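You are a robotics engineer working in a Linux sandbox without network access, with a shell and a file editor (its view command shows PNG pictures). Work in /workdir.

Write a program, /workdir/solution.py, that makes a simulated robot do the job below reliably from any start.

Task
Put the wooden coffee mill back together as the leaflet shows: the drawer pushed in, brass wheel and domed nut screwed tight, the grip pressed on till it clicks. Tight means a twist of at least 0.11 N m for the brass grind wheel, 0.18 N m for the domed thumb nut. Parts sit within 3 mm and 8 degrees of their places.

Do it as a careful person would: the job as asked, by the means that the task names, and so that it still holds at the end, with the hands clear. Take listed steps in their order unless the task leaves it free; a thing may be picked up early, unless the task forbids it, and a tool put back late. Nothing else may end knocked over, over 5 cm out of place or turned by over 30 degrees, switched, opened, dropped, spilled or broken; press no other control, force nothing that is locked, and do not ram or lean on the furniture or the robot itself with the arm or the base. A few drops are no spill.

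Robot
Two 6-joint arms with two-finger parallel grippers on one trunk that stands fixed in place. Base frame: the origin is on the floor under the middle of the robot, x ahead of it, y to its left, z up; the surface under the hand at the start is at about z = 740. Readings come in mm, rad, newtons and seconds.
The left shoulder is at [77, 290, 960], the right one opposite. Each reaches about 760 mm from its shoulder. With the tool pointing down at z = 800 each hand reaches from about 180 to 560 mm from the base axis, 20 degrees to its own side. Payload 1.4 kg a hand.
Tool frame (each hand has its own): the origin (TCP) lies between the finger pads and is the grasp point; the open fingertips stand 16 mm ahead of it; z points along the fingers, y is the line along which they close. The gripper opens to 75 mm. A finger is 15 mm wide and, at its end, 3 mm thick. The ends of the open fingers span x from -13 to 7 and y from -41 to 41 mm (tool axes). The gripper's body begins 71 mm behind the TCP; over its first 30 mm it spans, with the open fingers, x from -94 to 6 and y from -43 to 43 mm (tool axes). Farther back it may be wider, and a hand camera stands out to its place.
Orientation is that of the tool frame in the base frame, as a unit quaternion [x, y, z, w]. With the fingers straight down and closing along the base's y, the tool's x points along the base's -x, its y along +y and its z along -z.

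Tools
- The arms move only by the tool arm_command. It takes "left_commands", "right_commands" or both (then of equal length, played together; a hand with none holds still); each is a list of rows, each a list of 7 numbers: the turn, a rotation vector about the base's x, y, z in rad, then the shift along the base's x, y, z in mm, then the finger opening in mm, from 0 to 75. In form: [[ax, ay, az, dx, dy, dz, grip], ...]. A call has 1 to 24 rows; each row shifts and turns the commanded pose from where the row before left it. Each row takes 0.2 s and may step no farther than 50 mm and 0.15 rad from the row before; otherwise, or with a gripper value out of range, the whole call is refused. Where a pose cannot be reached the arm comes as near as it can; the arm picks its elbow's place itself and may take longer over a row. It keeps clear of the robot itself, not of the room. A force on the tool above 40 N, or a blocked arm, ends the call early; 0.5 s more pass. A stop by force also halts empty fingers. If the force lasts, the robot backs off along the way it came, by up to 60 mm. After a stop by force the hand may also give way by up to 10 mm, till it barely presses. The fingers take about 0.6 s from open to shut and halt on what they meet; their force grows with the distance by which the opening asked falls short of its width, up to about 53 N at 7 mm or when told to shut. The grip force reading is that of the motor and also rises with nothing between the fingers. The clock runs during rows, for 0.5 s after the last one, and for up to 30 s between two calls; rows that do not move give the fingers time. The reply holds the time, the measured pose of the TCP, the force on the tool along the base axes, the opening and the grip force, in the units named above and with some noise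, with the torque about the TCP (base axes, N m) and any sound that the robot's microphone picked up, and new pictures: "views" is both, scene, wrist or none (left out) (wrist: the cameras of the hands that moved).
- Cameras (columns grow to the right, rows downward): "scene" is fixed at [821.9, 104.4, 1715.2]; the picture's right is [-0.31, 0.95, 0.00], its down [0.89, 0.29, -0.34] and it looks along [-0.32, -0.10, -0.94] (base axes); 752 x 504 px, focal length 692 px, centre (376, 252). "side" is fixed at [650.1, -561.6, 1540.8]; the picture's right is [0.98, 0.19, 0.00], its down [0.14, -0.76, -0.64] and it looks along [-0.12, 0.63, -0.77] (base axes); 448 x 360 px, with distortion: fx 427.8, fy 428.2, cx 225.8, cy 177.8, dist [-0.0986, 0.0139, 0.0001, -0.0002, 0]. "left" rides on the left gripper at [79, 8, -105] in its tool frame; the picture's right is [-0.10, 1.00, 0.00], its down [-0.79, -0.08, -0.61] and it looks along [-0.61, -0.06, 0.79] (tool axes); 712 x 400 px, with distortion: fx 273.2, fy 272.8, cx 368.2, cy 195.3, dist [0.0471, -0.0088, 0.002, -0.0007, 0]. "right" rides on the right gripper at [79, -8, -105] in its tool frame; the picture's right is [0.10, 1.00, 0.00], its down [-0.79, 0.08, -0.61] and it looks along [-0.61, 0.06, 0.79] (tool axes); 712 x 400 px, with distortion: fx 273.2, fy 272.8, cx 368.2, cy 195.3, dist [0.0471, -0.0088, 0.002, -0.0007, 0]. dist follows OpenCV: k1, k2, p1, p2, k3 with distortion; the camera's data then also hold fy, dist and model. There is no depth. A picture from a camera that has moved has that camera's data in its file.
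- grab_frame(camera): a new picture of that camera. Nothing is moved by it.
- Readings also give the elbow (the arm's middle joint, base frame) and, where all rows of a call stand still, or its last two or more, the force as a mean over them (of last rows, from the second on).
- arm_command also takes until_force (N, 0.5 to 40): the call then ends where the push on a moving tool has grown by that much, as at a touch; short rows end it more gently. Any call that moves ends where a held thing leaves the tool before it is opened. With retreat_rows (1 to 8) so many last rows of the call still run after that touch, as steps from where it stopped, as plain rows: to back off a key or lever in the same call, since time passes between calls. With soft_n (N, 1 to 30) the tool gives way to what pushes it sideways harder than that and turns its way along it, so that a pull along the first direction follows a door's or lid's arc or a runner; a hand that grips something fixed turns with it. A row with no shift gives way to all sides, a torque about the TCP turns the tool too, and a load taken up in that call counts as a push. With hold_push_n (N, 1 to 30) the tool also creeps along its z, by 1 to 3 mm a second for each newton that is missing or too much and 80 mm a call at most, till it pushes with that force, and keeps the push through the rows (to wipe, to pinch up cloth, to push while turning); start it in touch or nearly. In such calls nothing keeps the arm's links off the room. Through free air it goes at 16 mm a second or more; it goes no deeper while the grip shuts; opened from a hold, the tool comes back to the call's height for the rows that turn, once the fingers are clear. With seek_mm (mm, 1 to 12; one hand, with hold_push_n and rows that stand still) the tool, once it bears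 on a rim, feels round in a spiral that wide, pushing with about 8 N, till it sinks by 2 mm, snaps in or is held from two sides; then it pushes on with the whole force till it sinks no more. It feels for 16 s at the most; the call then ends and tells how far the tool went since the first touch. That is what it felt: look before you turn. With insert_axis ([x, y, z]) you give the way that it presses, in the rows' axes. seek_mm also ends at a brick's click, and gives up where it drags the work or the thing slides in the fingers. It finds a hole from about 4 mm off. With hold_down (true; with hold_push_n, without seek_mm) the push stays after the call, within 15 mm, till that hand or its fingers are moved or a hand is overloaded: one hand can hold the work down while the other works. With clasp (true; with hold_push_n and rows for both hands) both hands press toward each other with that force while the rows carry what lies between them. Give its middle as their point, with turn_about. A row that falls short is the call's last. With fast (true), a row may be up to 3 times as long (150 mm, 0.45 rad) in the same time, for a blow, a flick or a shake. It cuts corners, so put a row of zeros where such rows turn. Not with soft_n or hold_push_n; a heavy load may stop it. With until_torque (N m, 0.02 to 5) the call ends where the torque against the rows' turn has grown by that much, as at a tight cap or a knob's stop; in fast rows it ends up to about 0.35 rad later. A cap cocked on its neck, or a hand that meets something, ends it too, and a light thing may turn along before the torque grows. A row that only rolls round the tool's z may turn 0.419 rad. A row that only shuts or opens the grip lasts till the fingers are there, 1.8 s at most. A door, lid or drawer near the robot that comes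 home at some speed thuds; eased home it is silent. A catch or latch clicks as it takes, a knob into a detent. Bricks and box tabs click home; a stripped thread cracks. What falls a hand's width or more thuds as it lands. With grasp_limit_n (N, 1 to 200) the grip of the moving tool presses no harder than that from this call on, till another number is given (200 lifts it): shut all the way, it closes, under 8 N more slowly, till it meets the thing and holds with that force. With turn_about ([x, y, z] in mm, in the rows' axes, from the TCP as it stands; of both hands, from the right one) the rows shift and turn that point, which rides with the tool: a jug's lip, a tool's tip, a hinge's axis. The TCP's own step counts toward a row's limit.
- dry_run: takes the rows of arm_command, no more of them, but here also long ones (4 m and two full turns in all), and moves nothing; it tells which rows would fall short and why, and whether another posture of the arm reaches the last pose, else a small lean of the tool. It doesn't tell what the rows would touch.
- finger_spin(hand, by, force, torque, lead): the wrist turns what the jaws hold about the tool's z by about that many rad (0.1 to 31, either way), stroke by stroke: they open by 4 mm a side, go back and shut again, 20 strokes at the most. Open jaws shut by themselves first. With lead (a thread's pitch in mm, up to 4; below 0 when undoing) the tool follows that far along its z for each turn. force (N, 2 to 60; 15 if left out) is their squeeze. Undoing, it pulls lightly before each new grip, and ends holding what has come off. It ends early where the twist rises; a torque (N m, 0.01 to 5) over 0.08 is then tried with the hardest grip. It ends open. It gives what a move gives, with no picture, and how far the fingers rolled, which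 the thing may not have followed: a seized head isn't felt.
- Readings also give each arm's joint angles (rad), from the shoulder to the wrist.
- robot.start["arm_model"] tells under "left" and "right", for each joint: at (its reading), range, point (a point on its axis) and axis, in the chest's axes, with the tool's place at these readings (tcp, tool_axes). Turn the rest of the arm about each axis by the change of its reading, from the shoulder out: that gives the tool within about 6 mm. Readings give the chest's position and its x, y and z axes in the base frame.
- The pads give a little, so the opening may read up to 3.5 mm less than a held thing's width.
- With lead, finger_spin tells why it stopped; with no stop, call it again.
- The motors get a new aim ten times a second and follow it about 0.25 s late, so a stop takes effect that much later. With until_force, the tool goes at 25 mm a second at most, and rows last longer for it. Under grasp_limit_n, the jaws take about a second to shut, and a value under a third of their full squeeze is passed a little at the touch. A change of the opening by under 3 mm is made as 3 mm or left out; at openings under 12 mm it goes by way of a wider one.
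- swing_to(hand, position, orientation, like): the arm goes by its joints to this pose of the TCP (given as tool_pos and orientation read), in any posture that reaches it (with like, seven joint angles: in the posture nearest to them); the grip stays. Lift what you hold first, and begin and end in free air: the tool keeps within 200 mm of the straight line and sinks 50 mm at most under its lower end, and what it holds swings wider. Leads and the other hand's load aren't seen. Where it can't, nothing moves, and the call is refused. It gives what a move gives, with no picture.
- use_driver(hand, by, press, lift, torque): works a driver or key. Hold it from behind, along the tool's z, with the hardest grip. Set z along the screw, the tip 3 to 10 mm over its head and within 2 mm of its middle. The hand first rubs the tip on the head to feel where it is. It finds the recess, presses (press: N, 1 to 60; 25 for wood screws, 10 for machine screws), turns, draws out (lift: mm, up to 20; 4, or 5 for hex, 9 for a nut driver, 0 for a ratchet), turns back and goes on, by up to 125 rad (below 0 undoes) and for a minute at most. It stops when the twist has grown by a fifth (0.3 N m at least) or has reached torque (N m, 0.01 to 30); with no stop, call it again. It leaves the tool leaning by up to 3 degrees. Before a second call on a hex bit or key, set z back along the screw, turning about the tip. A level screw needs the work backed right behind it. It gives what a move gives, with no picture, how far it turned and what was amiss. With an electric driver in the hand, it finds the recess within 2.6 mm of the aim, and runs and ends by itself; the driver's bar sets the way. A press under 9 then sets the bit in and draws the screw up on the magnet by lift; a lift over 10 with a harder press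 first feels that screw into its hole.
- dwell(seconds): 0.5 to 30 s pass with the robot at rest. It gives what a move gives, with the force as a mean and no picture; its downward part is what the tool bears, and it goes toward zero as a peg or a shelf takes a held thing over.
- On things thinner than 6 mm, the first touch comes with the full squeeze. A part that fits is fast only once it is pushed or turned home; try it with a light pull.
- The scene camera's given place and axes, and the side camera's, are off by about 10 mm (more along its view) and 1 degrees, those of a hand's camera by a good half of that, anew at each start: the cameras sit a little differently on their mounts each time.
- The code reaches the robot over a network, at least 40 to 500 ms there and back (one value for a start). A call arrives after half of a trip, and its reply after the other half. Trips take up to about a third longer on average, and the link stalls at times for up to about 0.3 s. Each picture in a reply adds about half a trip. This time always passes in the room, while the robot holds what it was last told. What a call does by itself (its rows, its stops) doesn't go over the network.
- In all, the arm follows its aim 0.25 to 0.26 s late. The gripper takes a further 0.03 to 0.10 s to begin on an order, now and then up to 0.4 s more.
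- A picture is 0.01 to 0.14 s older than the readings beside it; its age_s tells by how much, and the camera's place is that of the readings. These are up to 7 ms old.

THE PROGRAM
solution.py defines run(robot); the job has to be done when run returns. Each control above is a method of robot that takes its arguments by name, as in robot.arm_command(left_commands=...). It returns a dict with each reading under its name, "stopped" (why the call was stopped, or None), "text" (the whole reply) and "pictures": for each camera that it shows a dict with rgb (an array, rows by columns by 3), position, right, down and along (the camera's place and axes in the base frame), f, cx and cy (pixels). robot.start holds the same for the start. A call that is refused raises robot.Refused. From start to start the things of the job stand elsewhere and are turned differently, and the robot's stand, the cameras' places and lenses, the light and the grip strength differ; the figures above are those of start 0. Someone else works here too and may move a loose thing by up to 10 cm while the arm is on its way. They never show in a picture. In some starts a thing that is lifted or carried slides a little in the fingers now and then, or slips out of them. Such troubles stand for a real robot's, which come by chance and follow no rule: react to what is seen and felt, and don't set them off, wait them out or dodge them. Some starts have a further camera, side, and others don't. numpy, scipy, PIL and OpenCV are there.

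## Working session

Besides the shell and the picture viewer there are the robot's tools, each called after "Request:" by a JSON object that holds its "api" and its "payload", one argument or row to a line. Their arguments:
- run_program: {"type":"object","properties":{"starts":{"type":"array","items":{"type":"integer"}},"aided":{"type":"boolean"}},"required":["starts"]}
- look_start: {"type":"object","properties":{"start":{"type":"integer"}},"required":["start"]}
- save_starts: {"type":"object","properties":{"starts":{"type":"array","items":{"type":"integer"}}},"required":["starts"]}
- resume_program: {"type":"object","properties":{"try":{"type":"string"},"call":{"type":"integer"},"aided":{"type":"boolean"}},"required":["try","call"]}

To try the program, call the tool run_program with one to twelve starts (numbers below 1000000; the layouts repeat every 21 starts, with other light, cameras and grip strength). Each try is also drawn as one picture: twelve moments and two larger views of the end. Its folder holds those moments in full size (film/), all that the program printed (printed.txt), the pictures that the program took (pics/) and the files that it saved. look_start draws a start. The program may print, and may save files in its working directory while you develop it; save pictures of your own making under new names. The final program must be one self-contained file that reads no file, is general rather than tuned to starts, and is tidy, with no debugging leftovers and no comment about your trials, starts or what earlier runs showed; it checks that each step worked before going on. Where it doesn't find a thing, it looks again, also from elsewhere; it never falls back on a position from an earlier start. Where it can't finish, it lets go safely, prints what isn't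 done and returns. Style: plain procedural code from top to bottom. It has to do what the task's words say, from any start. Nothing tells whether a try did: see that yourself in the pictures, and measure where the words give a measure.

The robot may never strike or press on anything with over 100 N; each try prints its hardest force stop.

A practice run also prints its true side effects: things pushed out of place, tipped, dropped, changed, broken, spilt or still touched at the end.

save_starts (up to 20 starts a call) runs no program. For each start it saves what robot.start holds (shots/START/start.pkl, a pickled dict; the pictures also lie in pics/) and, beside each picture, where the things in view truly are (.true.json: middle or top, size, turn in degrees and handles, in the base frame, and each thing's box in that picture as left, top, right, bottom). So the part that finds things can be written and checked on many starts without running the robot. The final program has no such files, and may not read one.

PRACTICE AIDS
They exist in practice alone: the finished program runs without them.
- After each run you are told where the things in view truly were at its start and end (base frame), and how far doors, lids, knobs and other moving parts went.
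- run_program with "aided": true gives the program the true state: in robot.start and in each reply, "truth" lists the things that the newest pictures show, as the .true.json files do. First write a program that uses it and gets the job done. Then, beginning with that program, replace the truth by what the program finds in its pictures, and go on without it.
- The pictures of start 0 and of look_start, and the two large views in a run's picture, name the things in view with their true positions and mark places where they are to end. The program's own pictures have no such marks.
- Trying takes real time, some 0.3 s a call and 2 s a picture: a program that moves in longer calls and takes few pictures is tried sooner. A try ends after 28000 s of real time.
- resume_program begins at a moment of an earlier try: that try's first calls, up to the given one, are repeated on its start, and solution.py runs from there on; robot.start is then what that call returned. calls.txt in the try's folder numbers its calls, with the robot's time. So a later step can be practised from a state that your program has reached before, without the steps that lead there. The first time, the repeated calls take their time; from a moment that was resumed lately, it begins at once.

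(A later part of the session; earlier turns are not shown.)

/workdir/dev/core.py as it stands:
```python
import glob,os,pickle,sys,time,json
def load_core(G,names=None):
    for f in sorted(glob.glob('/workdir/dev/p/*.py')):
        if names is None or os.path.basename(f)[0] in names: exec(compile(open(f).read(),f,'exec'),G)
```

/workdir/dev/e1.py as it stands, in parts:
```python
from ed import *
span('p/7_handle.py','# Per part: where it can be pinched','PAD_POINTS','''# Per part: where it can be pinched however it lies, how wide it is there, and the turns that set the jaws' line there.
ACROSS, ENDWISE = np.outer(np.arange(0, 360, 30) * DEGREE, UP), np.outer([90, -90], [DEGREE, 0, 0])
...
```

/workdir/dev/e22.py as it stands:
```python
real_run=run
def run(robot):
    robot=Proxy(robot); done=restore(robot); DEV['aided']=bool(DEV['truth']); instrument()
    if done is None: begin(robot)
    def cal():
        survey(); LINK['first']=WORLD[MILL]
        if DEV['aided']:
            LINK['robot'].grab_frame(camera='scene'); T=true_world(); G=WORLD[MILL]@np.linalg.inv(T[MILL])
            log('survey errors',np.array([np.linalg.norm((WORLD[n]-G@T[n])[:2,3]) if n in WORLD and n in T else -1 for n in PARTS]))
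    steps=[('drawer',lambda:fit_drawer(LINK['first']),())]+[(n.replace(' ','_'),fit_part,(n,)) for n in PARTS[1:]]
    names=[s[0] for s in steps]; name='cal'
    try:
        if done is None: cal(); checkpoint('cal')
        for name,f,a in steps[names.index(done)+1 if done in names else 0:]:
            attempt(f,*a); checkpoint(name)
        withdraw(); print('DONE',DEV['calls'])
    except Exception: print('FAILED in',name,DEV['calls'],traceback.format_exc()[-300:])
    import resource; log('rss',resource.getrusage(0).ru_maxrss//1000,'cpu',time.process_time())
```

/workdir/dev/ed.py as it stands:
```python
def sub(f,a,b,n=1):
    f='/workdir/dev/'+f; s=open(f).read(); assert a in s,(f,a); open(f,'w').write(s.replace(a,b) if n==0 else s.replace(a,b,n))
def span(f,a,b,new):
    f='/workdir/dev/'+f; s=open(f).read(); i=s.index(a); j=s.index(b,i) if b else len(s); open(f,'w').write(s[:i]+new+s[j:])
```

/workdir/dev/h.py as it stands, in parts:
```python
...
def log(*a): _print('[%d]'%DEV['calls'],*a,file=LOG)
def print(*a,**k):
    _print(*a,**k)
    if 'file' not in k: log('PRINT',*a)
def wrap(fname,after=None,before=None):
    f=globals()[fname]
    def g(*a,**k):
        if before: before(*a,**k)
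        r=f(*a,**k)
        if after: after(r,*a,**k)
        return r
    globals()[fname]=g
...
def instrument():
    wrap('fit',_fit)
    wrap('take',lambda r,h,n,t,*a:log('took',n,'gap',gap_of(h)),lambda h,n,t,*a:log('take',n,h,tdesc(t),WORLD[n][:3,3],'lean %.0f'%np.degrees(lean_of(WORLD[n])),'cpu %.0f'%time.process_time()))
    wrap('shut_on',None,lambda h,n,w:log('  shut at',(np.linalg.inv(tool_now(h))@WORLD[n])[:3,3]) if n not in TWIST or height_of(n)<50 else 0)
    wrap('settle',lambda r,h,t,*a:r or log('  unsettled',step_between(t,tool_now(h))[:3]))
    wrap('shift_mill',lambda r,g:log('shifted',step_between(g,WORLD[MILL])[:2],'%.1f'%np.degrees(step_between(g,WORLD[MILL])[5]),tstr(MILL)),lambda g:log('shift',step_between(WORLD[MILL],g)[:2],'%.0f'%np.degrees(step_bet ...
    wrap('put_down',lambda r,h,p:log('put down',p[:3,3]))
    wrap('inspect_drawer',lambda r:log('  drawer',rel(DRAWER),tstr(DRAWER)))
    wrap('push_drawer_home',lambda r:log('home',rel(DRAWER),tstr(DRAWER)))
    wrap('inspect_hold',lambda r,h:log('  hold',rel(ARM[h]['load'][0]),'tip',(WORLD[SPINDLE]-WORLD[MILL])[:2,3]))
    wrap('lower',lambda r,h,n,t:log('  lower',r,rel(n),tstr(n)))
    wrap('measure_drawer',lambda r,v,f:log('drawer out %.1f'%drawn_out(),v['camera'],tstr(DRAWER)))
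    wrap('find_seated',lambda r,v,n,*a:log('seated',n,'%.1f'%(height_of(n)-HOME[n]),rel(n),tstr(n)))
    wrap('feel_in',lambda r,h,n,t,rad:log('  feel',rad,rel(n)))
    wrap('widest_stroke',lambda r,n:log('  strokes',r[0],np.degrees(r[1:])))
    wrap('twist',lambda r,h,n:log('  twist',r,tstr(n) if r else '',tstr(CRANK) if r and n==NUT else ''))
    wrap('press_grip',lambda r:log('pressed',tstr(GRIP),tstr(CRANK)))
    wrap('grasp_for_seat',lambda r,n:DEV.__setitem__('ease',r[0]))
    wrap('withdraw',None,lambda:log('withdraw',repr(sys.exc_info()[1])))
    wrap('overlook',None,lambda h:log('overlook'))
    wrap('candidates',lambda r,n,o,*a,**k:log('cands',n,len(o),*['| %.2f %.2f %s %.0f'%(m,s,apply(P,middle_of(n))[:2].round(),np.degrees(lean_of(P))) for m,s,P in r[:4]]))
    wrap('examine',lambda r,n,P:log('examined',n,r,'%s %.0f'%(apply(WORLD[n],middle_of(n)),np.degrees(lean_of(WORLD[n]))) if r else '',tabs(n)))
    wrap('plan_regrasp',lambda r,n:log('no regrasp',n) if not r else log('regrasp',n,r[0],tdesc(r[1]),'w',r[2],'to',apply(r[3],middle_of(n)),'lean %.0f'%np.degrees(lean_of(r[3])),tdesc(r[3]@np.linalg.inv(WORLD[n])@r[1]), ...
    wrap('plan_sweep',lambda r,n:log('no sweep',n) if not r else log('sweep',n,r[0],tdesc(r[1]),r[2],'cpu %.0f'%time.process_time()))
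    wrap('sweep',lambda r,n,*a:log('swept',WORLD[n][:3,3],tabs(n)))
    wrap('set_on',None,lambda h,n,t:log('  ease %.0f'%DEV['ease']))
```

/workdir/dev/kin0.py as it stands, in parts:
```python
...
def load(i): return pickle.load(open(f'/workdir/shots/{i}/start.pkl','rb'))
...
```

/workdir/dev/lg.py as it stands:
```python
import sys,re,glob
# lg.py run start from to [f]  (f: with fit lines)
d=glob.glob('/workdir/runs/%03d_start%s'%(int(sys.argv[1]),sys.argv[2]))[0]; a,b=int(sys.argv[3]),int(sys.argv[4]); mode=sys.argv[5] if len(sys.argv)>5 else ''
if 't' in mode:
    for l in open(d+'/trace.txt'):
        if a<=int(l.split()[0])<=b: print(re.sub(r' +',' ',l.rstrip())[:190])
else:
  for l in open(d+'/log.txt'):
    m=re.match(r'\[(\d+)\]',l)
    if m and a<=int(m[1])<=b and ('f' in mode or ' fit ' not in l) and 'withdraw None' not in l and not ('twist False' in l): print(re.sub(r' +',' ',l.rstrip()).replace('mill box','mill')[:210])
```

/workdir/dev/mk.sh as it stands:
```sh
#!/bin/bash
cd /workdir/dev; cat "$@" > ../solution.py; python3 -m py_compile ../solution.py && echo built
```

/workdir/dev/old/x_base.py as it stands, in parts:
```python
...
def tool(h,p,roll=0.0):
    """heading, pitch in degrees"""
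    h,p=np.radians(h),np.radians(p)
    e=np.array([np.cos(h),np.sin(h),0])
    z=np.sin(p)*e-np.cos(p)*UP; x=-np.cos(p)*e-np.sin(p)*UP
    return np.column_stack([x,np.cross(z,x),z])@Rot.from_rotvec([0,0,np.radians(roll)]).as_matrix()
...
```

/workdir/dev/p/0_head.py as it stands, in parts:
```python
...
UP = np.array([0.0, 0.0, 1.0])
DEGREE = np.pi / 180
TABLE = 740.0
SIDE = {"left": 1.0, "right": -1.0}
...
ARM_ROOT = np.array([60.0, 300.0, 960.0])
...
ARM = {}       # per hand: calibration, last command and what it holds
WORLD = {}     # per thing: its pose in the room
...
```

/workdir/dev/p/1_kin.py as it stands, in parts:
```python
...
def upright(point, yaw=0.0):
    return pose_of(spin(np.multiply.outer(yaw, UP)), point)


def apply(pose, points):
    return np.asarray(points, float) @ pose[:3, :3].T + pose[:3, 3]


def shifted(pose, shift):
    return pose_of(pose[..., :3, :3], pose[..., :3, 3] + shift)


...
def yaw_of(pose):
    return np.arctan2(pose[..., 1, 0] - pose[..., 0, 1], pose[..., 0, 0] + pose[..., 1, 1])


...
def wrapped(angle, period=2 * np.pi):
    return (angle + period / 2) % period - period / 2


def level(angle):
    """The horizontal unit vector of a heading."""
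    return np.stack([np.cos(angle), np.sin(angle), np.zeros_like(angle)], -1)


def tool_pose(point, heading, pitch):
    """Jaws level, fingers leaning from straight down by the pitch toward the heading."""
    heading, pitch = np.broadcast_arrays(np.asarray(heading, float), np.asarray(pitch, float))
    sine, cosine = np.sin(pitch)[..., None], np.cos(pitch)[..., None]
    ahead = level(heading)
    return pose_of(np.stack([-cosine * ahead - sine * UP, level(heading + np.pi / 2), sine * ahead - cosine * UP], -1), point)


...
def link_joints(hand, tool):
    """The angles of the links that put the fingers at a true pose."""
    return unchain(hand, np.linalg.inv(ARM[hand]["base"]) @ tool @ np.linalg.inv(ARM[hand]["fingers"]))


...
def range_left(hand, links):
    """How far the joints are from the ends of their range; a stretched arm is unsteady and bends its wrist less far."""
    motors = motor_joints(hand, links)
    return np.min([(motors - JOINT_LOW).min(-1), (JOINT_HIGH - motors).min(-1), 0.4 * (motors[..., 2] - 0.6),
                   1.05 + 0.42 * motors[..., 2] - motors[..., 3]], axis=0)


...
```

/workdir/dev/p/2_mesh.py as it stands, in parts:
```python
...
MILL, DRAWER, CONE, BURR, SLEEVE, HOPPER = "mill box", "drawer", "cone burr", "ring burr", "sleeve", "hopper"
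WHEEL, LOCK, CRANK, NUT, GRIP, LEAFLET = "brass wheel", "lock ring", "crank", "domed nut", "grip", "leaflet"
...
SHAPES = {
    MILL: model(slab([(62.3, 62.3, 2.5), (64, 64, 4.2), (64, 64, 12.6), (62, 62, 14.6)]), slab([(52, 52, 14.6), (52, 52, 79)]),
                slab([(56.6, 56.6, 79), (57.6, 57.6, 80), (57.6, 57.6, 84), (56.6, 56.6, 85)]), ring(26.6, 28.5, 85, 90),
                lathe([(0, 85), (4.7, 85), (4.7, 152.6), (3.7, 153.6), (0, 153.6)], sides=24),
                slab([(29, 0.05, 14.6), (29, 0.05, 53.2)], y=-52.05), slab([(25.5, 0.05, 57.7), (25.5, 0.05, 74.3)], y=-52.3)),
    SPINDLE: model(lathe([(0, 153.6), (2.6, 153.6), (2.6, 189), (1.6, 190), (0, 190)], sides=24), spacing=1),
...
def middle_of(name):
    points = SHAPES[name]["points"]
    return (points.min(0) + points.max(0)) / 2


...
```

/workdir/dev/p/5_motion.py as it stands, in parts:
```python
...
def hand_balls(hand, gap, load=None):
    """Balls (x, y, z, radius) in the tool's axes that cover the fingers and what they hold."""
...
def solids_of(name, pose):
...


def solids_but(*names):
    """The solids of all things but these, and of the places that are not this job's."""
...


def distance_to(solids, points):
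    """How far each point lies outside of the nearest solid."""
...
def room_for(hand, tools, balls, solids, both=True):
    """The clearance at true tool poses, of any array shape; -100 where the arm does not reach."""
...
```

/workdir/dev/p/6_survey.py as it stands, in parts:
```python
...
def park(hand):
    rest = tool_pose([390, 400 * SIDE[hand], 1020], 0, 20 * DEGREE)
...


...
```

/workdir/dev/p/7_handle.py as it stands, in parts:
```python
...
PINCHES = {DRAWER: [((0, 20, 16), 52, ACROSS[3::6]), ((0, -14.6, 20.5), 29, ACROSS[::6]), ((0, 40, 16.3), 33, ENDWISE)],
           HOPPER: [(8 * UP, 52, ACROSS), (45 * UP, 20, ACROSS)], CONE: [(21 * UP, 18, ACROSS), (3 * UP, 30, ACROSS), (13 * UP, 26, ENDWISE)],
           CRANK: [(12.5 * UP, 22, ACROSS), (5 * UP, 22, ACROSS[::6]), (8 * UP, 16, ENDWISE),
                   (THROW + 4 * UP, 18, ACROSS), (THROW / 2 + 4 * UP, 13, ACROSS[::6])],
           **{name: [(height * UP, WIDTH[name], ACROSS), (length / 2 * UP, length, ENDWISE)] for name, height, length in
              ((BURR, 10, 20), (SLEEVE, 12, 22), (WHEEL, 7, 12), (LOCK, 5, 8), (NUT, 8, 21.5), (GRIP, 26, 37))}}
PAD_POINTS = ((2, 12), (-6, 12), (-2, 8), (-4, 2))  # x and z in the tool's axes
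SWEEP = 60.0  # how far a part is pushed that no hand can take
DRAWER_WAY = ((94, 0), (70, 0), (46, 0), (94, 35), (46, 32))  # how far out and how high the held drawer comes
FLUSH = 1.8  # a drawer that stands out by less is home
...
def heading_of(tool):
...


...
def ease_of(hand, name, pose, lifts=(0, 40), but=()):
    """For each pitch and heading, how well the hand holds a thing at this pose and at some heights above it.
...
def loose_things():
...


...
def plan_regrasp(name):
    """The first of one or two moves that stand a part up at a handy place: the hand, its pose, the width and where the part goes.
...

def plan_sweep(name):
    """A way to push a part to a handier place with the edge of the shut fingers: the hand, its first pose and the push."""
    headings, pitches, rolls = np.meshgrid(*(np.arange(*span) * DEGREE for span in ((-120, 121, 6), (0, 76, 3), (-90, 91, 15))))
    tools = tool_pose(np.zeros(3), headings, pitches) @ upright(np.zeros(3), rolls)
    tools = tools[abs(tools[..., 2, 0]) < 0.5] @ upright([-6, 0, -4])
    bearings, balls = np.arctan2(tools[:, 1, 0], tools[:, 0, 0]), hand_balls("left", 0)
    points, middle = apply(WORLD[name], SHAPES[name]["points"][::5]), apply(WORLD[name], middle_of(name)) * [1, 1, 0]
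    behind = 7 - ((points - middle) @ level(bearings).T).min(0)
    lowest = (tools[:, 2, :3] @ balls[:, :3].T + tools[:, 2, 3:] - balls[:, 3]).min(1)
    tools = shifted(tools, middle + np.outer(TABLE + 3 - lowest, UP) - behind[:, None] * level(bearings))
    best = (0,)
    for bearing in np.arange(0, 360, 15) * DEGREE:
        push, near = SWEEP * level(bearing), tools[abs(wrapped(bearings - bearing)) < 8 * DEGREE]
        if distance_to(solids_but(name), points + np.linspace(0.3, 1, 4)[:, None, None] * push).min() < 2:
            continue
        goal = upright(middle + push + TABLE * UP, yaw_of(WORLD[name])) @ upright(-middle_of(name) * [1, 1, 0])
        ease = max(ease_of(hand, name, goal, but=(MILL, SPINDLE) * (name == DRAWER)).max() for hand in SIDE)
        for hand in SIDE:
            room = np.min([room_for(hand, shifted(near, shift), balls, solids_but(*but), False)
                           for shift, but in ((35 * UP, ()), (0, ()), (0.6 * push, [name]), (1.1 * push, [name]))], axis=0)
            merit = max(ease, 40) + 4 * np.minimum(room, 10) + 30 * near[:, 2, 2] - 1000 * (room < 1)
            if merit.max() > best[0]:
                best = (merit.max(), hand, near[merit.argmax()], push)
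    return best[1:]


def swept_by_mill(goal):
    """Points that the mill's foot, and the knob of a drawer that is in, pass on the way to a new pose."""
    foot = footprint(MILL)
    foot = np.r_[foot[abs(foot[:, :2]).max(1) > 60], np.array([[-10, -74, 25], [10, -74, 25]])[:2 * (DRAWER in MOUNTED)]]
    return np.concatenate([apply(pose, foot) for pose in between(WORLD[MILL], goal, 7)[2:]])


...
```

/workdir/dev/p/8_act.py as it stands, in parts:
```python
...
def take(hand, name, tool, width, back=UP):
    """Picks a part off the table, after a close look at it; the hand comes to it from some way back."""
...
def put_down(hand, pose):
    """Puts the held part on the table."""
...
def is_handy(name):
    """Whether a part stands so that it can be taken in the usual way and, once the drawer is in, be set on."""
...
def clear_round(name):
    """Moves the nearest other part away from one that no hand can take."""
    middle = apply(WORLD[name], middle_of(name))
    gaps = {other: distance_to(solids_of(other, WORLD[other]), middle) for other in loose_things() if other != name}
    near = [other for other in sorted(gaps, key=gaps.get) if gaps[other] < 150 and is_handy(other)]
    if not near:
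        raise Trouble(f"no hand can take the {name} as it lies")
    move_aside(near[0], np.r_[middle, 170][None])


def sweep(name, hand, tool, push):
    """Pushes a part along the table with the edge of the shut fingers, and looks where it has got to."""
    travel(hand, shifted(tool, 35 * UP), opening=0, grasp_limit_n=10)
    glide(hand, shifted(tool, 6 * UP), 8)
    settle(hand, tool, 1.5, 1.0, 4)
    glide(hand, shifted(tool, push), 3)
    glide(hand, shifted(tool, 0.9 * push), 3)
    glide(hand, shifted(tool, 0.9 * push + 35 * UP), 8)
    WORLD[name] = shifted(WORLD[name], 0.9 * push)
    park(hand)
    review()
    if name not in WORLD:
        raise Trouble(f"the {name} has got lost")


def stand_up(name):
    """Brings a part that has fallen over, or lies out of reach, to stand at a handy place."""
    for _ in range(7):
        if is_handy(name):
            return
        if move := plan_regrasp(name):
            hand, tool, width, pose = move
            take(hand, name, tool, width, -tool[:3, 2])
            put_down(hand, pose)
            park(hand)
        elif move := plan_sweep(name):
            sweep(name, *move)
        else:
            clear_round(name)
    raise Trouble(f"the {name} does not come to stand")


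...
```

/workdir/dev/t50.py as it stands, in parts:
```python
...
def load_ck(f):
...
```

Request:
{"api": "resume_program", "payload": {
  "try": "049_start18",
  "call": 474,
  "aided": true
}}

```text
start 18: the program ran to its end; ended at 1570 s after 67 calls; force stops 0; side effects: none; picture: runs/050_start18/film.png
truly, at the start (base frame, mm): table mill box middle [455.0, 8.0, 835.0], turned 84.0 degrees; cone burr middle [606.0, -44.0, 753.0], turned 65.0 degrees; ring burr middle [450.0, -113.0, 750.0], turned 92.0 degrees; white sleeve middle [534.0, -182.0, 751.0], turned 77.0 degrees; green hopper middle [441.0, -228.0, 764.0], turned 79.0 degrees; red lock ring middle [407.0, 204.0, 744.0], turned 111.0 degrees; black crank middle [511.0, 188.0, 751.0], turned 72.0 degrees; grounds tray middle [711.0, -83.0, 759.0], turned 10.0 degrees; brass grind wheel middle [431.0, 126.0, 746.0], turned 59.0 degrees; domed thumb nut middle [705.0, 9.0, 751.0], turned 127.0 degrees; wooden crank grip middle [631.0, 97.0, 759.0], turned 76.0 degrees; leaflet middle [261.0, -620.0, 873.0], turned 90.0 degrees; blue clock rim middle [490.0, -415.0, 749.0], turned 90.0 degrees; tide clock case middle [515.0, -620.0, 760.0], turned 90.0 degrees; deck board middle [380.0, 730.0, 747.0], turned 180.0 degrees; clock cell middle [644.0, -485.0, 755.0], turned 90.0 degrees
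truly, at the end (base frame, mm): table mill box middle [455.0, 12.0, 835.0], turned 84.0 degrees; cone burr middle [455.0, 11.0, 838.0], turned 60.0 degrees; ring burr middle [455.0, 12.0, 835.0], turned 75.0 degrees; white sleeve middle [455.0, 12.0, 862.0], turned 112.0 degrees; green hopper middle [455.0, 12.0, 855.0], turned 84.0 degrees; red lock ring middle [455.0, 12.0, 897.0], turned 103.0 degrees; black crank middle [455.0, 50.0, 910.0], turned 90.0 degrees; grounds tray middle [475.0, 9.0, 773.0], turned 84.0 degrees; brass grind wheel middle [455.0, 12.0, 887.0], turned 98.0 degrees; domed thumb nut middle [705.0, 9.0, 751.0], turned 127.0 degrees; wooden crank grip middle [553.0, 183.0, 759.0], turned 81.0 degrees; blue clock rim middle [490.0, -415.0, 749.0], turned 90.0 degrees; leaflet middle [261.0, -620.0, 873.0], turned 90.0 degrees; red clock hand middle [633.0, -393.0, 746.0], turned 160.0 degrees; tide clock case middle [515.0, -620.0, 760.0], turned 90.0 degrees; clock cell middle [644.0, -485.0, 755.0], turned 90.0 degrees
Trying again, as no hand can take the domed nut as it lies.
Trying again, as no hand can take the domed nut as it lies.
Trying again, as no hand can take the domed nut as it lies.
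Trying again, as no hand can take the domed nut as it lies.
Trying again, as no hand can take the domed nut as it lies.
FAILED in domed_nut 541 t
    stand_up(name)
    ~~~~~~~~^^^^^^
  File "solution.py", line 1591, in stand_up
    clear_round(name)
    ~~~~~~~~~~~^^^^^^
  File "solution.py", line 1559, in clear_round
    raise Trouble(f"no hand can take the {name} as it lies")
<run_path>.Trouble: no hand can take the domed nut as it lies
```

```bash
cd /workdir/dev; python3 lg.py 50 18 470 545 | cut -c1-170; cat t50.py | head -20
```

```text
[477] take crank left hd -43 p 40 [507. 152.3 740. ] lean 0 cpu 2
[485] shut at [ 9.2 0.1 21.8]
[487] took crank gap 19.4
[487] ease 128
[493] hold [ 2.5 2.8 205.8] yaw 4.7 lean 1.4 tip [-0.4 0.8]
[496] unsettled [-1.4 -0.6 -2.3]
[499] feel 2.5 [ 1.7 0.8 183.1] yaw 4.5 lean 0.3
[503] lower True [ 1.7 0.1 162.7] yaw 4.6 lean 0.4 TRUE crank [ 0.1 -0.7 160. ] yaw 4.0 tilt 1 | mill [455. 12.] 84.0 0
[508] seated crank 1.5 [ 0.4 0.8 163. ] yaw 2.1 lean 4.1 TRUE crank [ 0.1 -0. 155. ] yaw 3.0 tilt 4 | mill [455. 12.] 84.0 0
[510] shut at [12.8 -0.4 19.4]
[517] seated crank 1.5 [ 0.3 1. 163. ] yaw 4.8 lean 4.6 TRUE crank [ 0. 0. 155.] yaw 6.0 tilt 5 | mill [455. 12.] 84.0 0
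[518] CK crank call 518 t 1352.5 cpu 8
[521] no regrasp domed nut
[521] no sweep domed nut
[521] take grip left hd -20 p 40 [639.4 96.8 740. ] lean 0 cpu 38
[527] shut at [16.5 -0.8 28.9]
[529] took grip gap 27.0
[535] put down [560. 180. 740.]
[536] no regrasp domed nut
[536] no sweep domed nut
[536] PRINT Trying again, as no hand can take the domed nut as it lies.
[537] no regrasp domed nut
[537] no sweep domed nut
[537] PRINT Trying again, as no hand can take the domed nut as it lies.
[538] no regrasp domed nut
[538] no sweep domed nut
[538] PRINT Trying again, as no hand can take the domed nut as it lies.
[539] no regrasp domed nut
[539] no sweep domed nut
[539] PRINT Trying again, as no hand can take the domed nut as it lies.
[540] no regrasp domed nut
[540] no sweep domed nut
[540] PRINT Trying again, as no hand can take the domed nut as it lies.
[541] no regrasp domed nut
[541] no sweep domed nut
[541] PRINT FAILED in domed_nut 541 t
[541] rss 448 cpu 212.559782215
from lay import *
import time
def load_ck(f):
    c=pickle.load(open(f,'rb')); ARM.update(c['ARM']); WORLD.clear(); WORLD.update(c['WORLD']); LINK.update(c['LINK']); LINK['reading']=c['reading']; MOUNTED[:]=c['MOUNTED']; return c
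if __name__=='__main__':
    load_ck('/workdir/runs/047_start11/ck_cal.pkl')
    for n in WORLD: print(n,WORLD[n][:3,3],round(np.degrees(yaw_of(WORLD[n]))))
    start=WORLD[MILL]; fixed=KEEP_OUT+solids_of(LEAFLET,WORLD[LEAFLET]); pitches=PITCHES[2:11,0]
    out=[]
    for x in range(-45,76,15):
      for y in range(-45,61,15):
        for turn in range(0,-90,-8):
            mill=nudged(start,np.array([x,y,0,0,0,turn*DEGREE]))
            tools=np.array([grasp_pose(DRAWER,drawer_pose(mill,o,l),0,pitches) for o,l in DRAWER_WAY])
            rl=range_left('right',link_joints('right',tools)).min(0).max()
            if rl<0.02: continue
            sw=distance_to(fixed,swept_by_mill(mill)).min()
            solids,balls=fixed+solids_of(MILL,mill)+solids_of(SPINDLE,mill),hand_balls('right',41)
            room=room_for('right',tools,balls,solids,False).min(0).max(); pr=knob_push(mill,solids)[0]
            out.append((min(room,pr,sw-3),x,y,turn,rl,sw,room,pr))
```

```bash
cd /workdir/dev; cat > t68.py <<'E'
from lay import *
from t50 import load_ck
def tdesc(tool): return 'hd %.0f pitch %.0f jaw %.0f'%(np.degrees(np.arctan2(tool[1,2],tool[0,2])),np.degrees(np.arccos(-tool[2,2])),np.degrees(np.arcsin(tool[2,1])))
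load_ck('/workdir/runs/050_start18/ck_crank.pkl'); name=NUT; print(WORLD[NUT][:3,3],WORLD[GRIP][:3,3],WORLD[MILL][:3,3],WORLD[LEAFLET][:3,3],ARM['left']['base'][:3,3],ARM['right']['base'][:3,3])
WORLD[GRIP]=upright([560,180,740])
headings, pitches, rolls = np.meshgrid(*(np.arange(*span) * DEGREE for span in ((-120, 121, 6), (0, 76, 3), (-90, 91, 15))))
tools = tool_pose(np.zeros(3), headings, pitches) @ upright(np.zeros(3), rolls)
tools = tools[abs(tools[..., 2, 0]) < 0.5] @ upright([-6, 0, -4])
bearings, balls = np.arctan2(tools[:, 1, 0], tools[:, 0, 0]), hand_balls("left", 0)
points, middle = apply(WORLD[name], SHAPES[name]["points"][::5]), apply(WORLD[name], middle_of(name)) * [1, 1, 0]
behind = 7 - ((points - middle) @ level(bearings).T).min(0)
lowest = (tools[:, 2, :3] @ balls[:, :3].T + tools[:, 2, 3:] - balls[:, 3]).min(1)
tools = shifted(tools, middle + np.outer(TABLE + 3 - lowest, UP) - behind[:, None] * level(bearings))
for bearing in np.arange(0, 360, 15) * DEGREE:
    push, near = SWEEP * level(bearing), tools[abs(wrapped(bearings - bearing)) < 8 * DEGREE]
    for hand in SIDE:
        room = np.array([room_for(hand, shifted(near, shift), balls, solids_but(*but), False) for shift, but in ((35 * UP, ()), (0, ()), (0.6 * push, [name]), (1.1 * push, [name]))])
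        k=room.min(0).argmax()
        if room.min(0)[k]>-40:
            t=near[k]; r={n:round(float(room_for(hand,np.array([shifted(t,s) for s in (35*UP,0,1.1*push)]),balls,solids_of(n,WORLD[n]),False).min()),1) for n in WORLD}
            print(round(np.degrees(bearing)),hand,room[:,k],tdesc(t),min(r.items(),key=lambda x:x[1]),range_left(hand,link_joints(hand,t)).round(2))
E
python3 t68.py
```

```text
[715.4   8.3 740. ] [639.3  96.8 740. ] [464.6   9.8 738. ] [268.8 -12.1 742.5] [13.2 10.5 -1.3] [11.3  4.4  0.3]
45 left [ 0.5 -0.  -0.  -0. ] hd -54 pitch 69 jaw 64 ('mill box', -0.0) 0.17
60 left [-0.9 -5.4  6.2 11. ] hd -48 pitch 63 jaw 51 ('crank', -5.4) 0.11
75 left [-13.2 -16.9  -3.7   7.1] hd -36 pitch 60 jaw 49 ('leaflet', -16.9) 0.05
90 left [-37.3 -36.  -26.4 -19.2] hd -18 pitch 72 jaw 55 ('hopper', -37.3) 0.03
90 right [-20.3 -24.6 -28.3 -30.1] hd 6 pitch 69 jaw 69 ('leaflet', -30.1) 0.17
105 right [-10.9 -14.  -25.1 -28.4] hd 18 pitch 69 jaw 69 ('leaflet', -28.4) 0.14
120 right [ -3.5  -9.7 -17.4 -24.1] hd 30 pitch 72 jaw 72 ('leaflet', -24.1) 0.05
135 right [ -6.7 -10.3 -16.9 -24.3] hd 30 pitch 69 jaw 54 ('leaflet', -24.3) 0.0
225 left [11.5  4.1  3.1 -5.3] hd -24 pitch 63 jaw -51 ('crank', -5.3) 0.0
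240 left [15.   6.3  6.5  1. ] hd -30 pitch 63 jaw -63 ('leaflet', 1.0) 0.01
255 left [ 17.    6.3   0.9 -10.2] hd -18 pitch 57 jaw -57 ('crank', -10.2) 0.08
270 left [  1.5   1.2 -20.  -25. ] hd -6 pitch 66 jaw -66 ('crank', -25.0) 0.18
285 right [-28.  -30.  -29.4 -28.9] hd 24 pitch 69 jaw -54 ('leaflet', -30.0) 0.03
300 right [-23.9 -28.5 -17.7  -8.7] hd 48 pitch 72 jaw -55 ('leaflet', -28.5) 0.15
315 right [-20.1 -23.6 -14.8 -10.8] hd 54 pitch 75 jaw -69 ('leaflet', -23.6) 0.16
```

```bash
cd /workdir/dev; grep -n "LEAFLET" p/2_mesh.py; grep -n "KEEP_OUT" p/2_mesh.py; cat > t69.py <<'E'
from lay import *
from t50 import load_ck
for ck in ('049_start18/ck_drawer','050_start18/ck_crank'):
    load_ck('/workdir/runs/%s.pkl'%ck)
    for n in loose_things():
        if n!=NUT: del WORLD[n]
    print(ck,WORLD[LEAFLET][:3,3],np.degrees(yaw_of(WORLD[LEAFLET])))
    for y in range(80,-81,-20):
        row=[]
        for x in range(640,741,10):
            P=upright([x,y,TABLE]); e=[ease_of(h,NUT,P).max() for h in SIDE]; row.append('%3d/%3d'%tuple(np.maximum(e,0)))
        print('%4d'%y,*row)
E
python3 t69.py
```

```text
71:WHEEL, LOCK, CRANK, NUT, GRIP, LEAFLET = "brass wheel", "lock ring", "crank", "domed nut", "grip", "leaflet"
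101:    LEAFLET: model(loft([(0, 0, -93, -93, 2), (-210, 210, -96, -90, 2), (-210, 210, 55, 61, 264), (0, 0, 58, 58, 264)]), spacing=4),
114:    LEAFLET: [(pose_of(spin([-30 * DEGREE, 0, 0]), [0, -17.5, 133]), np.array([210, 3, 152]), 0.0), box(210, 96, 0, 6), box(30, 50, 0, 170, (0, 48))],
119:            *((upright([261, -620, TABLE], np.pi / 2) @ pose, half + 4, 0.0) for pose, half, _ in SOLIDS[LEAFLET])]
117:KEEP_OUT = [box(150, 230, 0, 900), box(190, 300, TABLE, TABLE + 22, (570, -625)), box(190, 200, TABLE, TABLE + 45, (570, -715)),
049_start18/ck_drawer [268.8 -12.1 742.5] 89.88280006356953
  80 130/  0 130/  0 130/  0 130/  0 130/  0 130/  0 129/  0 128/  0 109/  0   0/  0   0/  0
  60 129/  0 129/  0 129/  0 129/  0 129/  0 128/  0 127/  0 125/  0 109/  0   0/  0   0/  0
  40 128/  0 128/  0 128/  0 127/  0 127/  0 126/  0 124/  0 108/  0   0/  0   0/  0   0/  0
  20 126/  0 125/  0 125/  0 125/  0 124/  0 113/  0 107/  0   0/  0   0/  0   0/  0   0/  0
   0 121/  0 120/  0 119/  0 111/  0 106/  0  90/  0   0/  0   0/  0   0/  0   0/  0   0/  0
 -20 104/ 77 103/ 71  95/  0  74/  0   0/  0   0/  0   0/  0   0/  0   0/  0   0/  0   0/  0
 -40   0/106   0/104   0/103   0/103   0/ 93   0/ 76   0/  0   0/  0   0/  0   0/  0   0/  0
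 -60   0/123   0/120   0/120   0/120   0/117   0/109   0/107   0/ 90   0/  0   0/  0   0/  0
 -80   0/128   0/127   0/126   0/125   0/125   0/125   0/123   0/118   0/108   0/ 72   0/  0
050_start18/ck_crank [268.8 -12.1 742.5] 89.88280006356953
  80 130/  0 130/  0 130/  0 130/  0 130/  0 130/  0 129/  0 128/  0 109/  0   0/  0   0/  0
  60 129/  0 129/  0 129/  0 129/  0 129/  0 128/  0 127/  0 125/  0 109/  0   0/  0   0/  0
  40 128/  0 128/  0 128/  0 127/  0 127/  0 126/  0 124/  0 108/  0   0/  0   0/  0   0/  0
  20 126/  0 125/  0 125/  0 125/  0 124/  0 113/  0 107/  0   0/  0   0/  0   0/  0   0/  0
   0 121/  0 120/  0 119/  0 111/  0 106/  0  90/  0   0/  0   0/  0   0/  0   0/  0   0/  0
 -20 104/ 77 103/ 71  95/  0  74/  0   0/  0   0/  0   0/  0   0/  0   0/  0   0/  0   0/  0
 -40   0/106   0/104   0/103   0/103   0/ 93   0/ 76   0/  0   0/  0   0/  0   0/  0   0/  0
 -60   0/123   0/120   0/120   0/120   0/117   0/109   0/107   0/ 90   0/  0   0/  0   0/  0
 -80   0/128   0/127   0/126   0/125   0/125   0/125   0/123   0/118   0/108   0/ 72   0/  0
```

Request:
{"api": "save_starts", "payload": {
  "starts": [39,60,81]
}}

```text
shots/39: start.pkl, pics/000_scene.true.json, pics/000_right.true.json, pics/000_left.true.json, pics/000_side.true.json
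shots/60: start.pkl, pics/000_scene.true.json, pics/000_right.true.json, pics/000_left.true.json, pics/000_side.true.json
shots/81: start.pkl, pics/000_scene.true.json, pics/000_right.true.json, pics/000_left.true.json, pics/000_side.true.json
```

```bash
cd /workdir; python3 - <<'E'
import json,pickle,numpy as np
for s in (18,39,60,81):
    T=json.load(open(f'shots/{s}/pics/000_scene.true.json')); T=T['things'] if isinstance(T,dict) else T
    print(s,[(t['name'][:10],t['centre'][:2]) for t in T if t['name'] in('domed thumb nut','table mill box','leaflet','wooden crank grip')])
    S=pickle.load(open(f'shots/{s}/start.pkl','rb')); print('   ',S['chest position'],S['arm_model']['left']['joints'][0] if 'joints' in S['arm_model']['left'] else list(S['arm_model']['left'])[:5])
E
cd dev; sed -n 60,125p p/2_mesh.py
```

```text
18 [('table mill', [455.0, 8.0]), ('domed thum', [705.0, 9.0]), ('wooden cra', [631.0, 97.0]), ('leaflet', [261.0, -620.0])]
    [0.1, 0.1, 960.0] ['at', 'range', 'point', 'axis', 'slides']
39 [('table mill', [455.0, 8.0]), ('domed thum', [705.0, 9.0]), ('wooden cra', [631.0, 97.0]), ('leaflet', [261.0, -10.0]), ('leaflet', [261.0, -620.0])]
    [-0.0, -0.1, 959.9] ['at', 'range', 'point', 'axis', 'slides']
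60 [('table mill', [455.0, 8.0]), ('domed thum', [705.0, 9.0]), ('wooden cra', [631.0, 97.0]), ('leaflet', [261.0, -10.0]), ('leaflet', [261.0, -620.0])]
    [0.1, 0.1, 960.0] ['at', 'range', 'point', 'axis', 'slides']
81 [('table mill', [455.0, 8.0]), ('domed thum', [705.0, 9.0]), ('wooden cra', [631.0, 97.0]), ('leaflet', [261.0, -620.0]), ('leaflet', [261.0, -10.0])]
    [0.0, 0.1, 960.0] ['at', 'range', 'point', 'axis', 'slides']

def box(x, y, low, high, at=(0, 0), rounding=0.0):
    """A solid to keep clear of: its pose, its half sizes and the radius of its upright edges."""
    return upright([*at, (low + high) / 2]), np.array([x, y, (high - low) / 2]), rounding


def post(radius, low, high, at=(0, 0)):
    return box(radius, radius, low, high, at, radius)


MILL, DRAWER, CONE, BURR, SLEEVE, HOPPER = "mill box", "drawer", "cone burr", "ring burr", "sleeve", "hopper"
WHEEL, LOCK, CRANK, NUT, GRIP, LEAFLET = "brass wheel", "lock ring", "crank", "domed nut", "grip", "leaflet"
SPINDLE, PIN, SPOKES = "spindle", "crank pin", "hopper spokes"
PARTS = [DRAWER, CONE, BURR, SLEEVE, HOPPER, WHEEL, LOCK, CRANK, NUT, GRIP]  # in the leaflet's order
ROUND = [CONE, BURR, SLEEVE, WHEEL, LOCK, NUT, GRIP, SPINDLE, PIN]
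THROW = np.array([77.5, 0.0, 0.0])
PIN_PROFILE = [(0, 0), (9.1, 0), (9.1, 7.4), (2.8, 7.4), (2.8, 20.5), (1.8, 22), (0, 22)]
SPOKE_SOLIDS = [slab([(15, 3.8, 44), (15, 3.8, 48.8)], x) for x in (-24, 24)]

# Each thing's origin is at the middle of its foot; the crank's is under its hub, the drawer's behind its front.
SHAPES = {
    MILL: model(slab([(62.3, 62.3, 2.5), (64, 64, 4.2), (64, 64, 12.6), (62, 62, 14.6)]), slab([(52, 52, 14.6), (52, 52, 79)]),
                slab([(56.6, 56.6, 79), (57.6, 57.6, 80), (57.6, 57.6, 84), (56.6, 56.6, 85)]), ring(26.6, 28.5, 85, 90),
                lathe([(0, 85), (4.7, 85), (4.7, 152.6), (3.7, 153.6), (0, 153.6)], sides=24),
                slab([(29, 0.05, 14.6), (29, 0.05, 53.2)], y=-52.05), slab([(25.5, 0.05, 57.7), (25.5, 0.05, 74.3)], y=-52.3)),
    SPINDLE: model(lathe([(0, 153.6), (2.6, 153.6), (2.6, 189), (1.6, 190), (0, 190)], sides=24), spacing=1),
    DRAWER: model(loft([(0, 0, 0, 0, 0), (-26, 26, 0, 76.5, 0), (-26, 26, 0, 76.5, 32.6), (-22.3, 22.3, 0, 72.8, 32.6),
                        (-22.3, 22.3, 0, 72.8, 3), (0, 0, 0, 0, 3)]), slab([(27.5, 3.65, 0), (27.5, 3.65, 37.9)], y=-3.65),
                  lathe([(0, 0), (4.5, 0), (4.5, 11), (9.8, 11), (9.8, 22), (0, 22)], pose_of(spin([np.pi / 2, 0, 0]), [0, -7.3, 20.5]))),
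    CONE: model(lathe([(5.1, 0), (15.1, 0), (15.1, 3.8), (10.9, 14.4), (8.9, 14.4), (8.9, 26), (5.1, 26), (5.1, 0)])),
    BURR: model(lathe([(16.4, 0), (22, 0), (22, 18.5), (20.7, 19.8), (16.4, 19.8), (16.4, 0)])),
    SLEEVE: model(ring(5.15, 8, 0, 22)),
    HOPPER: model(lathe([(23, 0), (26, 0), (26, 17), (42, 33), (42, 48.8), (39, 48.8), (39, 34), (23, 18), (23, 0)], sides=48),
                  ring(5.4, 10, 41, 48.8), *SPOKE_SOLIDS),
    SPOKES: model(*SPOKE_SOLIDS),
    WHEEL: model(ring(5, 15.5, 0, 12.4)),
    LOCK: model(ring(3.2, 11.9, 0, 8.2)),
    CRANK: model(ring(3, 11, 0, 16), slab([(30, 6.6, 0), (30, 6.6, 7.5)], 39), lathe(PIN_PROFILE, upright(THROW))),
    PIN: model(lathe(PIN_PROFILE), spacing=1),
    NUT: model(lathe([(0, 0), (12.8, 0), (12.8, 13.5), (12, 13.5), (9.3, 18.7), (6.2, 20.8), (0, 21.5)])),
    GRIP: model(lathe([(0, 0), (11, 0), (11, 20.6), (14.4, 22.3), (14.6, 28.3), (13.9, 31.5), (7.1, 37), (0, 37.2)])),
    LEAFLET: model(loft([(0, 0, -93, -93, 2), (-210, 210, -96, -90, 2), (-210, 210, 55, 61, 264), (0, 0, 58, 58, 264)]), spacing=4),
}
FINGERS = {side: model(finger(side)) for side in (1, -1)}

SOLIDS = {
    MILL: [box(64, 64, 0, 15), box(52, 52, 15, 79), box(58, 58, 79, 85), post(28.5, 85, 90), post(4.8, 85, 154)],
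    SPINDLE: [post(2.8, 154, 190)], PIN: [],
    DRAWER: [box(28, 3.7, 0, 38, (0, -3.7)), box(10, 11, 10, 31, (0, -18)), box(26, 38, 0, 3, (0, 38)), box(26, 2, 0, 33, (0, 74.5)),
             box(2, 38, 0, 33, (-24, 38)), box(2, 38, 0, 33, (24, 38))],
    CONE: [post(15, 0, 8), post(13, 8, 15), post(9, 15, 26)], BURR: [post(22, 0, 20)], SLEEVE: [post(8, 0, 22)],
    HOPPER: [post(26, 0, 20), post(42, 25, 49)], WHEEL: [post(16, 0, 12)], LOCK: [post(12, 0, 8)],
    CRANK: [post(11, 0, 16), box(39, 7, 0, 8, (39, 0)), post(9.5, 0, 8, THROW[:2]), post(3, 8, 22, THROW[:2])],
    NUT: [post(13, 0, 21.5)], GRIP: [post(11, 0, 21), post(14.5, 21, 37)],
    LEAFLET: [(pose_of(spin([-30 * DEGREE, 0, 0]), [0, -17.5, 133]), np.array([210, 3, 152]), 0.0), box(210, 96, 0, 6), box(30, 50, 0, 170, (0, 48))],
}
# Places that are not this job's: the robot's own trunk and the neighbouring work places with their leaflets.
KEEP_OUT = [box(150, 230, 0, 900), box(190, 300, TABLE, TABLE + 22, (570, -625)), box(190, 200, TABLE, TABLE + 45, (570, -715)),
            box(400, 200, TABLE, TABLE + 270, (500, 830)),
            *((upright([261, -620, TABLE], np.pi / 2) @ pose, half + 4, 0.0) for pose, half, _ in SOLIDS[LEAFLET])]
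WEIGHT = {DRAWER: 0.9, CONE: 0.5, BURR: 0.9, HOPPER: 1.3, WHEEL: 0.6, CRANK: 0.5, NUT: 0.5}
EXTENT = {name: np.linalg.norm(shape["points"], axis=1).max() for name, shape in SHAPES.items()}
# Per part: the directions, in its own axes, that may point down once it has fallen over. Plain rings are alike either way up.
FALLEN = {DRAWER: [(1, 0, 0), (-1, 0, 0), (0, 1, 0), (0, 0.07, 1)], CRANK: [(0.025, 1, 0), (0.025, -1, 0), (-0.07, 0, 1)],
          CONE: [(1, 0, 0.28), UP], HOPPER: [(1, 0, -0.48), UP], NUT: [(1, 0, 0), UP], GRIP: [(1, 0, -0.15), UP],
          **dict.fromkeys((BURR, SLEEVE, WHEEL, LOCK), [(1, 0, 0)])}
```

```bash
cd /workdir/dev; cat > t70.py <<'E'
from lay import *
from t50 import load_ck
load_ck('/workdir/runs/050_start18/ck_crank.pkl'); WORLD[GRIP]=upright([560,180,740]); name=NUT; hand='left'
root=apply(ARM[hand]['base'],ARM_ROOT*[1,SIDE[hand],1]); m=WORLD[NUT][:3,3]; out=(m-root)*[1,1,0]; r0=np.linalg.norm(out); out/=r0; print(r0)
balls=hand_balls(hand,26+12); solids=solids_but(name)
for roll in range(-45,46,15):
  for low in (3,7):
    H,P=np.meshgrid(np.arange(-45,0,3)*DEGREE,np.arange(45,80,1.0)*DEGREE)
    T=tool_pose(np.zeros(3),H,P)@upright(np.zeros(3),roll*DEGREE)@upright([-3,0,-12])
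    lowest=(T[...,2,:3]@balls[:,:3].T+T[...,2,3:]-balls[:,3]).min(-1)
    T=shifted(T,(low-1-lowest)[...,None]*UP)
    best=None
    for dr in range(-10,50,1):
        room=room_for(hand,shifted(T,m+dr*out),balls,solids,False)
        if room.max()>1: k=np.unravel_index(room.argmax(),room.shape); best=(r0+dr,np.degrees([H[k],P[k]]),'padz %.1f'%(low-1-lowest[k]),'jaw %.0f'%np.degrees(np.arcsin(T[k][2,1])))
    print(roll,low,best)
E
python3 t70.py
```

```text
718.8337221479892
-45 3 (np.float64(736.8337221479892), array([-21.,  64.]), 'padz 18.6', 'jaw -39')
-45 7 (np.float64(740.8337221479892), array([-21.,  66.]), 'padz 22.7', 'jaw -40')
-30 3 (np.float64(719.8337221479892), array([-24.,  59.]), 'padz 14.7', 'jaw -25')
-30 7 (np.float64(725.8337221479892), array([-24.,  61.]), 'padz 18.9', 'jaw -26')
-15 3 (np.float64(708.8337221479892), array([-27.,  56.]), 'padz 10.6', 'jaw -12')
-15 7 (np.float64(714.8337221479892), array([-27.,  58.]), 'padz 14.7', 'jaw -13')
0 3 None
0 7 None
15 3 (np.float64(709.8337221479892), array([-39.,  57.]), 'padz 10.6', 'jaw 13')
15 7 (np.float64(715.8337221479892), array([-39.,  59.]), 'padz 14.7', 'jaw 13')
30 3 (np.float64(725.8337221479892), array([-45.,  62.]), 'padz 14.9', 'jaw 26')
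30 7 (np.float64(729.8337221479892), array([-42.,  63.]), 'padz 19.0', 'jaw 26')
45 3 (np.float64(740.8337221479892), array([-45.,  68.]), 'padz 18.9', 'jaw 41')
45 7 (np.float64(743.8337221479892), array([-45.,  70.]), 'padz 23.0', 'jaw 42')
```

```bash
cd /workdir/dev; cp -r p p_bak50; PYTHONPATH=. python3 - <<'E'
from ed import *
span('p/7_handle.py','def plan_sweep','def swept_by_mill','''def plan_fetch(name):
    """A move that fetches a part from beyond the usual reach: the hand, its pose, the width and where the part goes.

    With tilted jaws the fingers can lean farther out before the hand's camera comes down on the table.
    """
    (middle, width, _), points, solids = PINCHES[name][0], apply(WORLD[name], SHAPES[name]["points"][::5]), solids_but(name)
    headings, pitches, rolls = np.meshgrid(*(np.arange(*span) * DEGREE for span in ((-60, 61, 4), (48, 72, 1.5), (-45, 46, 7.5))))
    tools, balls = tool_pose(np.zeros(3), headings, pitches) @ upright(np.zeros(3), rolls) @ upright([-3, 0, -12]), hand_balls("left", width + 14)
    lowest = (tools[..., 2, :3] @ balls[:, :3].T + tools[..., 2, 3:] - balls[:, 3]).min(-1)
    tools = shifted(tools, apply(WORLD[name], middle) * [1, 1, 0] + (TABLE + 2 - lowest)[..., None] * UP)
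    tools = tools[TABLE + 3 + (width + 7) * abs(tools[..., 2, 1]) < points[:, 2].max()]
    best = (0,)
    for hand in SIDE:
        room = np.min([room_for(hand, tools @ upright(back * UP), balls, solids, False) for back in (0, -40)]
                      + [room_for(hand, shifted(tools, tools[:, :3, 2] * [3, 3, 0]), balls, solids_of(name, WORLD[name]), False)], axis=0)
        merit = 5 * np.minimum(room, 4) - 60 * abs(tools[:, 2, 1]) - 1000 * (room < 0.5)
        for k in np.argsort(-merit)[:3]:
            for shift in np.multiply.outer([35, 60], level(heading_of(tools[k]) + np.arange(120, 241, 30) * DEGREE)).reshape(-1, 3):
                if merit[k] + 140 > best[0] and distance_to(solids, points + shift).min() > 15 and room_for(hand, shifted(tools[k], shift), balls, solids, False) > 0:
                    pose = shifted(WORLD[name], shift)
                    worth = merit[k] + max(ease_of(hand, name, pose).max(), 60)
                    if worth > best[0]:
                        best = (worth, hand, tools[k], width, pose)
    return best[1:]


''')
sub('p/7_handle.py','SWEEP = 60.0  # how far a part is pushed that no hand can take\n','')
span('p/8_act.py','def sweep','def stand_up','')
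span('p/8_act.py','        if move := plan_regrasp(name):','        else:\n            clear_round','''        move = plan_regrasp(name) or plan_fetch(name)
        if move:
            hand, tool, width, pose = move
            take(hand, name, tool, width, -tool[:3, 2])
            put_down(hand, pose)
            park(hand)
''')
span('h.py',"    wrap('plan_sweep'","    wrap('set_on',None","    wrap('plan_fetch',lambda r,n:log('no fetch',n) if not r else log('fetch',n,r[0],tdesc(r[1]),'to',r[3][:3,3],'cpu %.0f'%time.process_time()))\n")
E
cat > t63.py <<'E'
from lay import *
from t50 import load_ck
def tdesc(tool): return 'hd %.0f pitch %.0f jaw %.0f'%(np.degrees(np.arctan2(tool[1,2],tool[0,2])),np.degrees(np.arccos(-tool[2,2])),np.degrees(np.arcsin(tool[2,1])))
def show(name,tag):
    t=time.time(); r=plan_fetch(name); s=''
    if r: old=WORLD[name]; WORLD[name]=r[3]; s='%s %s to %s handy %s'%(r[0],tdesc(r[1]),r[3][:2,3],is_handy(name)); WORLD[name]=old
    print(tag,name,WORLD[name][:2,3],s or 'NONE','%.0fs'%(time.time()-t),flush=True)
load_ck('/workdir/runs/050_start18/ck_crank.pkl'); show(NUT,'18'); WORLD[GRIP]=upright([560,180,740]); show(NUT,'18 no grip')
for p in ([705,8],[722,8],[730,10],[700,-20],[715,-25],[770,150]):
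    WORLD[NUT]=upright([*p,TABLE]); print(is_handy(NUT),end=' '); show(NUT,'')
E
python3 t63.py
```

```text
18 domed nut [715.4   8.3] left hd -44 pitch 60 jaw 26 to [685.5  60.4] handy True 2s
18 no grip domed nut [715.4   8.3] left hd -44 pitch 60 jaw 26 to [685.5  60.4] handy True 2s
False  domed nut [705.   8.] left hd -48 pitch 58 jaw 19 to [675.2  60.1] handy True 2s
False  domed nut [722.   8.] left hd -44 pitch 62 jaw 32 to [695.8  62. ] handy True 2s
False  domed nut [730.  10.] left hd -44 pitch 64 jaw 33 to [702.1  63.1] handy True 1s
False  domed nut [700. -20.] left hd -56 pitch 63 jaw 33 to [684.7  38. ] handy True 2s
False  domed nut [715. -25.] NONE 1s
False  domed nut [770. 150.] left hd 0 pitch 62 jaw -32 to [724.  188.5] handy True 1s
```

```bash
cd /workdir/dev; PYTHONPATH=. python3 - <<'E'
from ed import *
sub('p/8_act.py','gaps[other] < 150','gaps[other] < 110')
sub('p/8_act.py','np.r_[middle, 170][None]','np.r_[middle, 130][None]')
E
./mk.sh p/*.py h.py e22.py
```

```text
built
```

Request:
{"api": "resume_program", "payload": {
  "try": "049_start18",
  "call": 474,
  "aided": true
}}

```text
start 18: the program ran to its end; ended at 1884 s after 209 calls; force stops 0; side effects: none; picture: runs/052_start18/film.png
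truly, at the start (base frame, mm): table mill box middle [455.0, 8.0, 835.0], turned 84.0 degrees; cone burr middle [606.0, -44.0, 753.0], turned 65.0 degrees; ring burr middle [450.0, -113.0, 750.0], turned 92.0 degrees; white sleeve middle [534.0, -182.0, 751.0], turned 77.0 degrees; green hopper middle [441.0, -228.0, 764.0], turned 79.0 degrees; red lock ring middle [407.0, 204.0, 744.0], turned 111.0 degrees; black crank middle [511.0, 188.0, 751.0], turned 72.0 degrees; grounds tray middle [711.0, -83.0, 759.0], turned 10.0 degrees; brass grind wheel middle [431.0, 126.0, 746.0], turned 59.0 degrees; domed thumb nut middle [705.0, 9.0, 751.0], turned 127.0 degrees; wooden crank grip middle [631.0, 97.0, 759.0], turned 76.0 degrees; leaflet middle [261.0, -620.0, 873.0], turned 90.0 degrees; blue clock rim middle [490.0, -415.0, 749.0], turned 90.0 degrees; tide clock case middle [515.0, -620.0, 760.0], turned 90.0 degrees; deck board middle [380.0, 730.0, 747.0], turned 180.0 degrees; clock cell middle [644.0, -485.0, 755.0], turned 90.0 degrees
truly, at the end (base frame, mm): table mill box middle [455.0, 12.0, 835.0], turned 83.0 degrees; cone burr middle [455.0, 11.0, 838.0], turned 60.0 degrees; ring burr middle [455.0, 12.0, 835.0], turned 74.0 degrees; white sleeve middle [455.0, 12.0, 862.0], turned 112.0 degrees; green hopper middle [454.0, 12.0, 855.0], turned 84.0 degrees; red lock ring middle [454.0, 11.0, 897.0], turned 101.0 degrees; black crank middle [457.0, 50.0, 912.0], turned 86.0 degrees; grounds tray middle [475.0, 9.0, 773.0], turned 83.0 degrees; brass grind wheel middle [455.0, 12.0, 887.0], turned 98.0 degrees; domed thumb nut middle [455.0, 12.0, 928.0], turned 121.0 degrees; wooden crank grip middle [460.0, 90.0, 927.0], turned 69.0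 degrees; blue clock rim middle [490.0, -415.0, 749.0], turned 90.0 degrees; leaflet middle [261.0, -620.0, 873.0], turned 90.0 degrees; red clock hand middle [633.0, -393.0, 746.0], turned 160.0 degrees; tide clock case middle [515.0, -620.0, 760.0], turned 90.0 degrees; clock cell middle [644.0, -485.0, 755.0], turned 90.0 degrees
DONE 683
```

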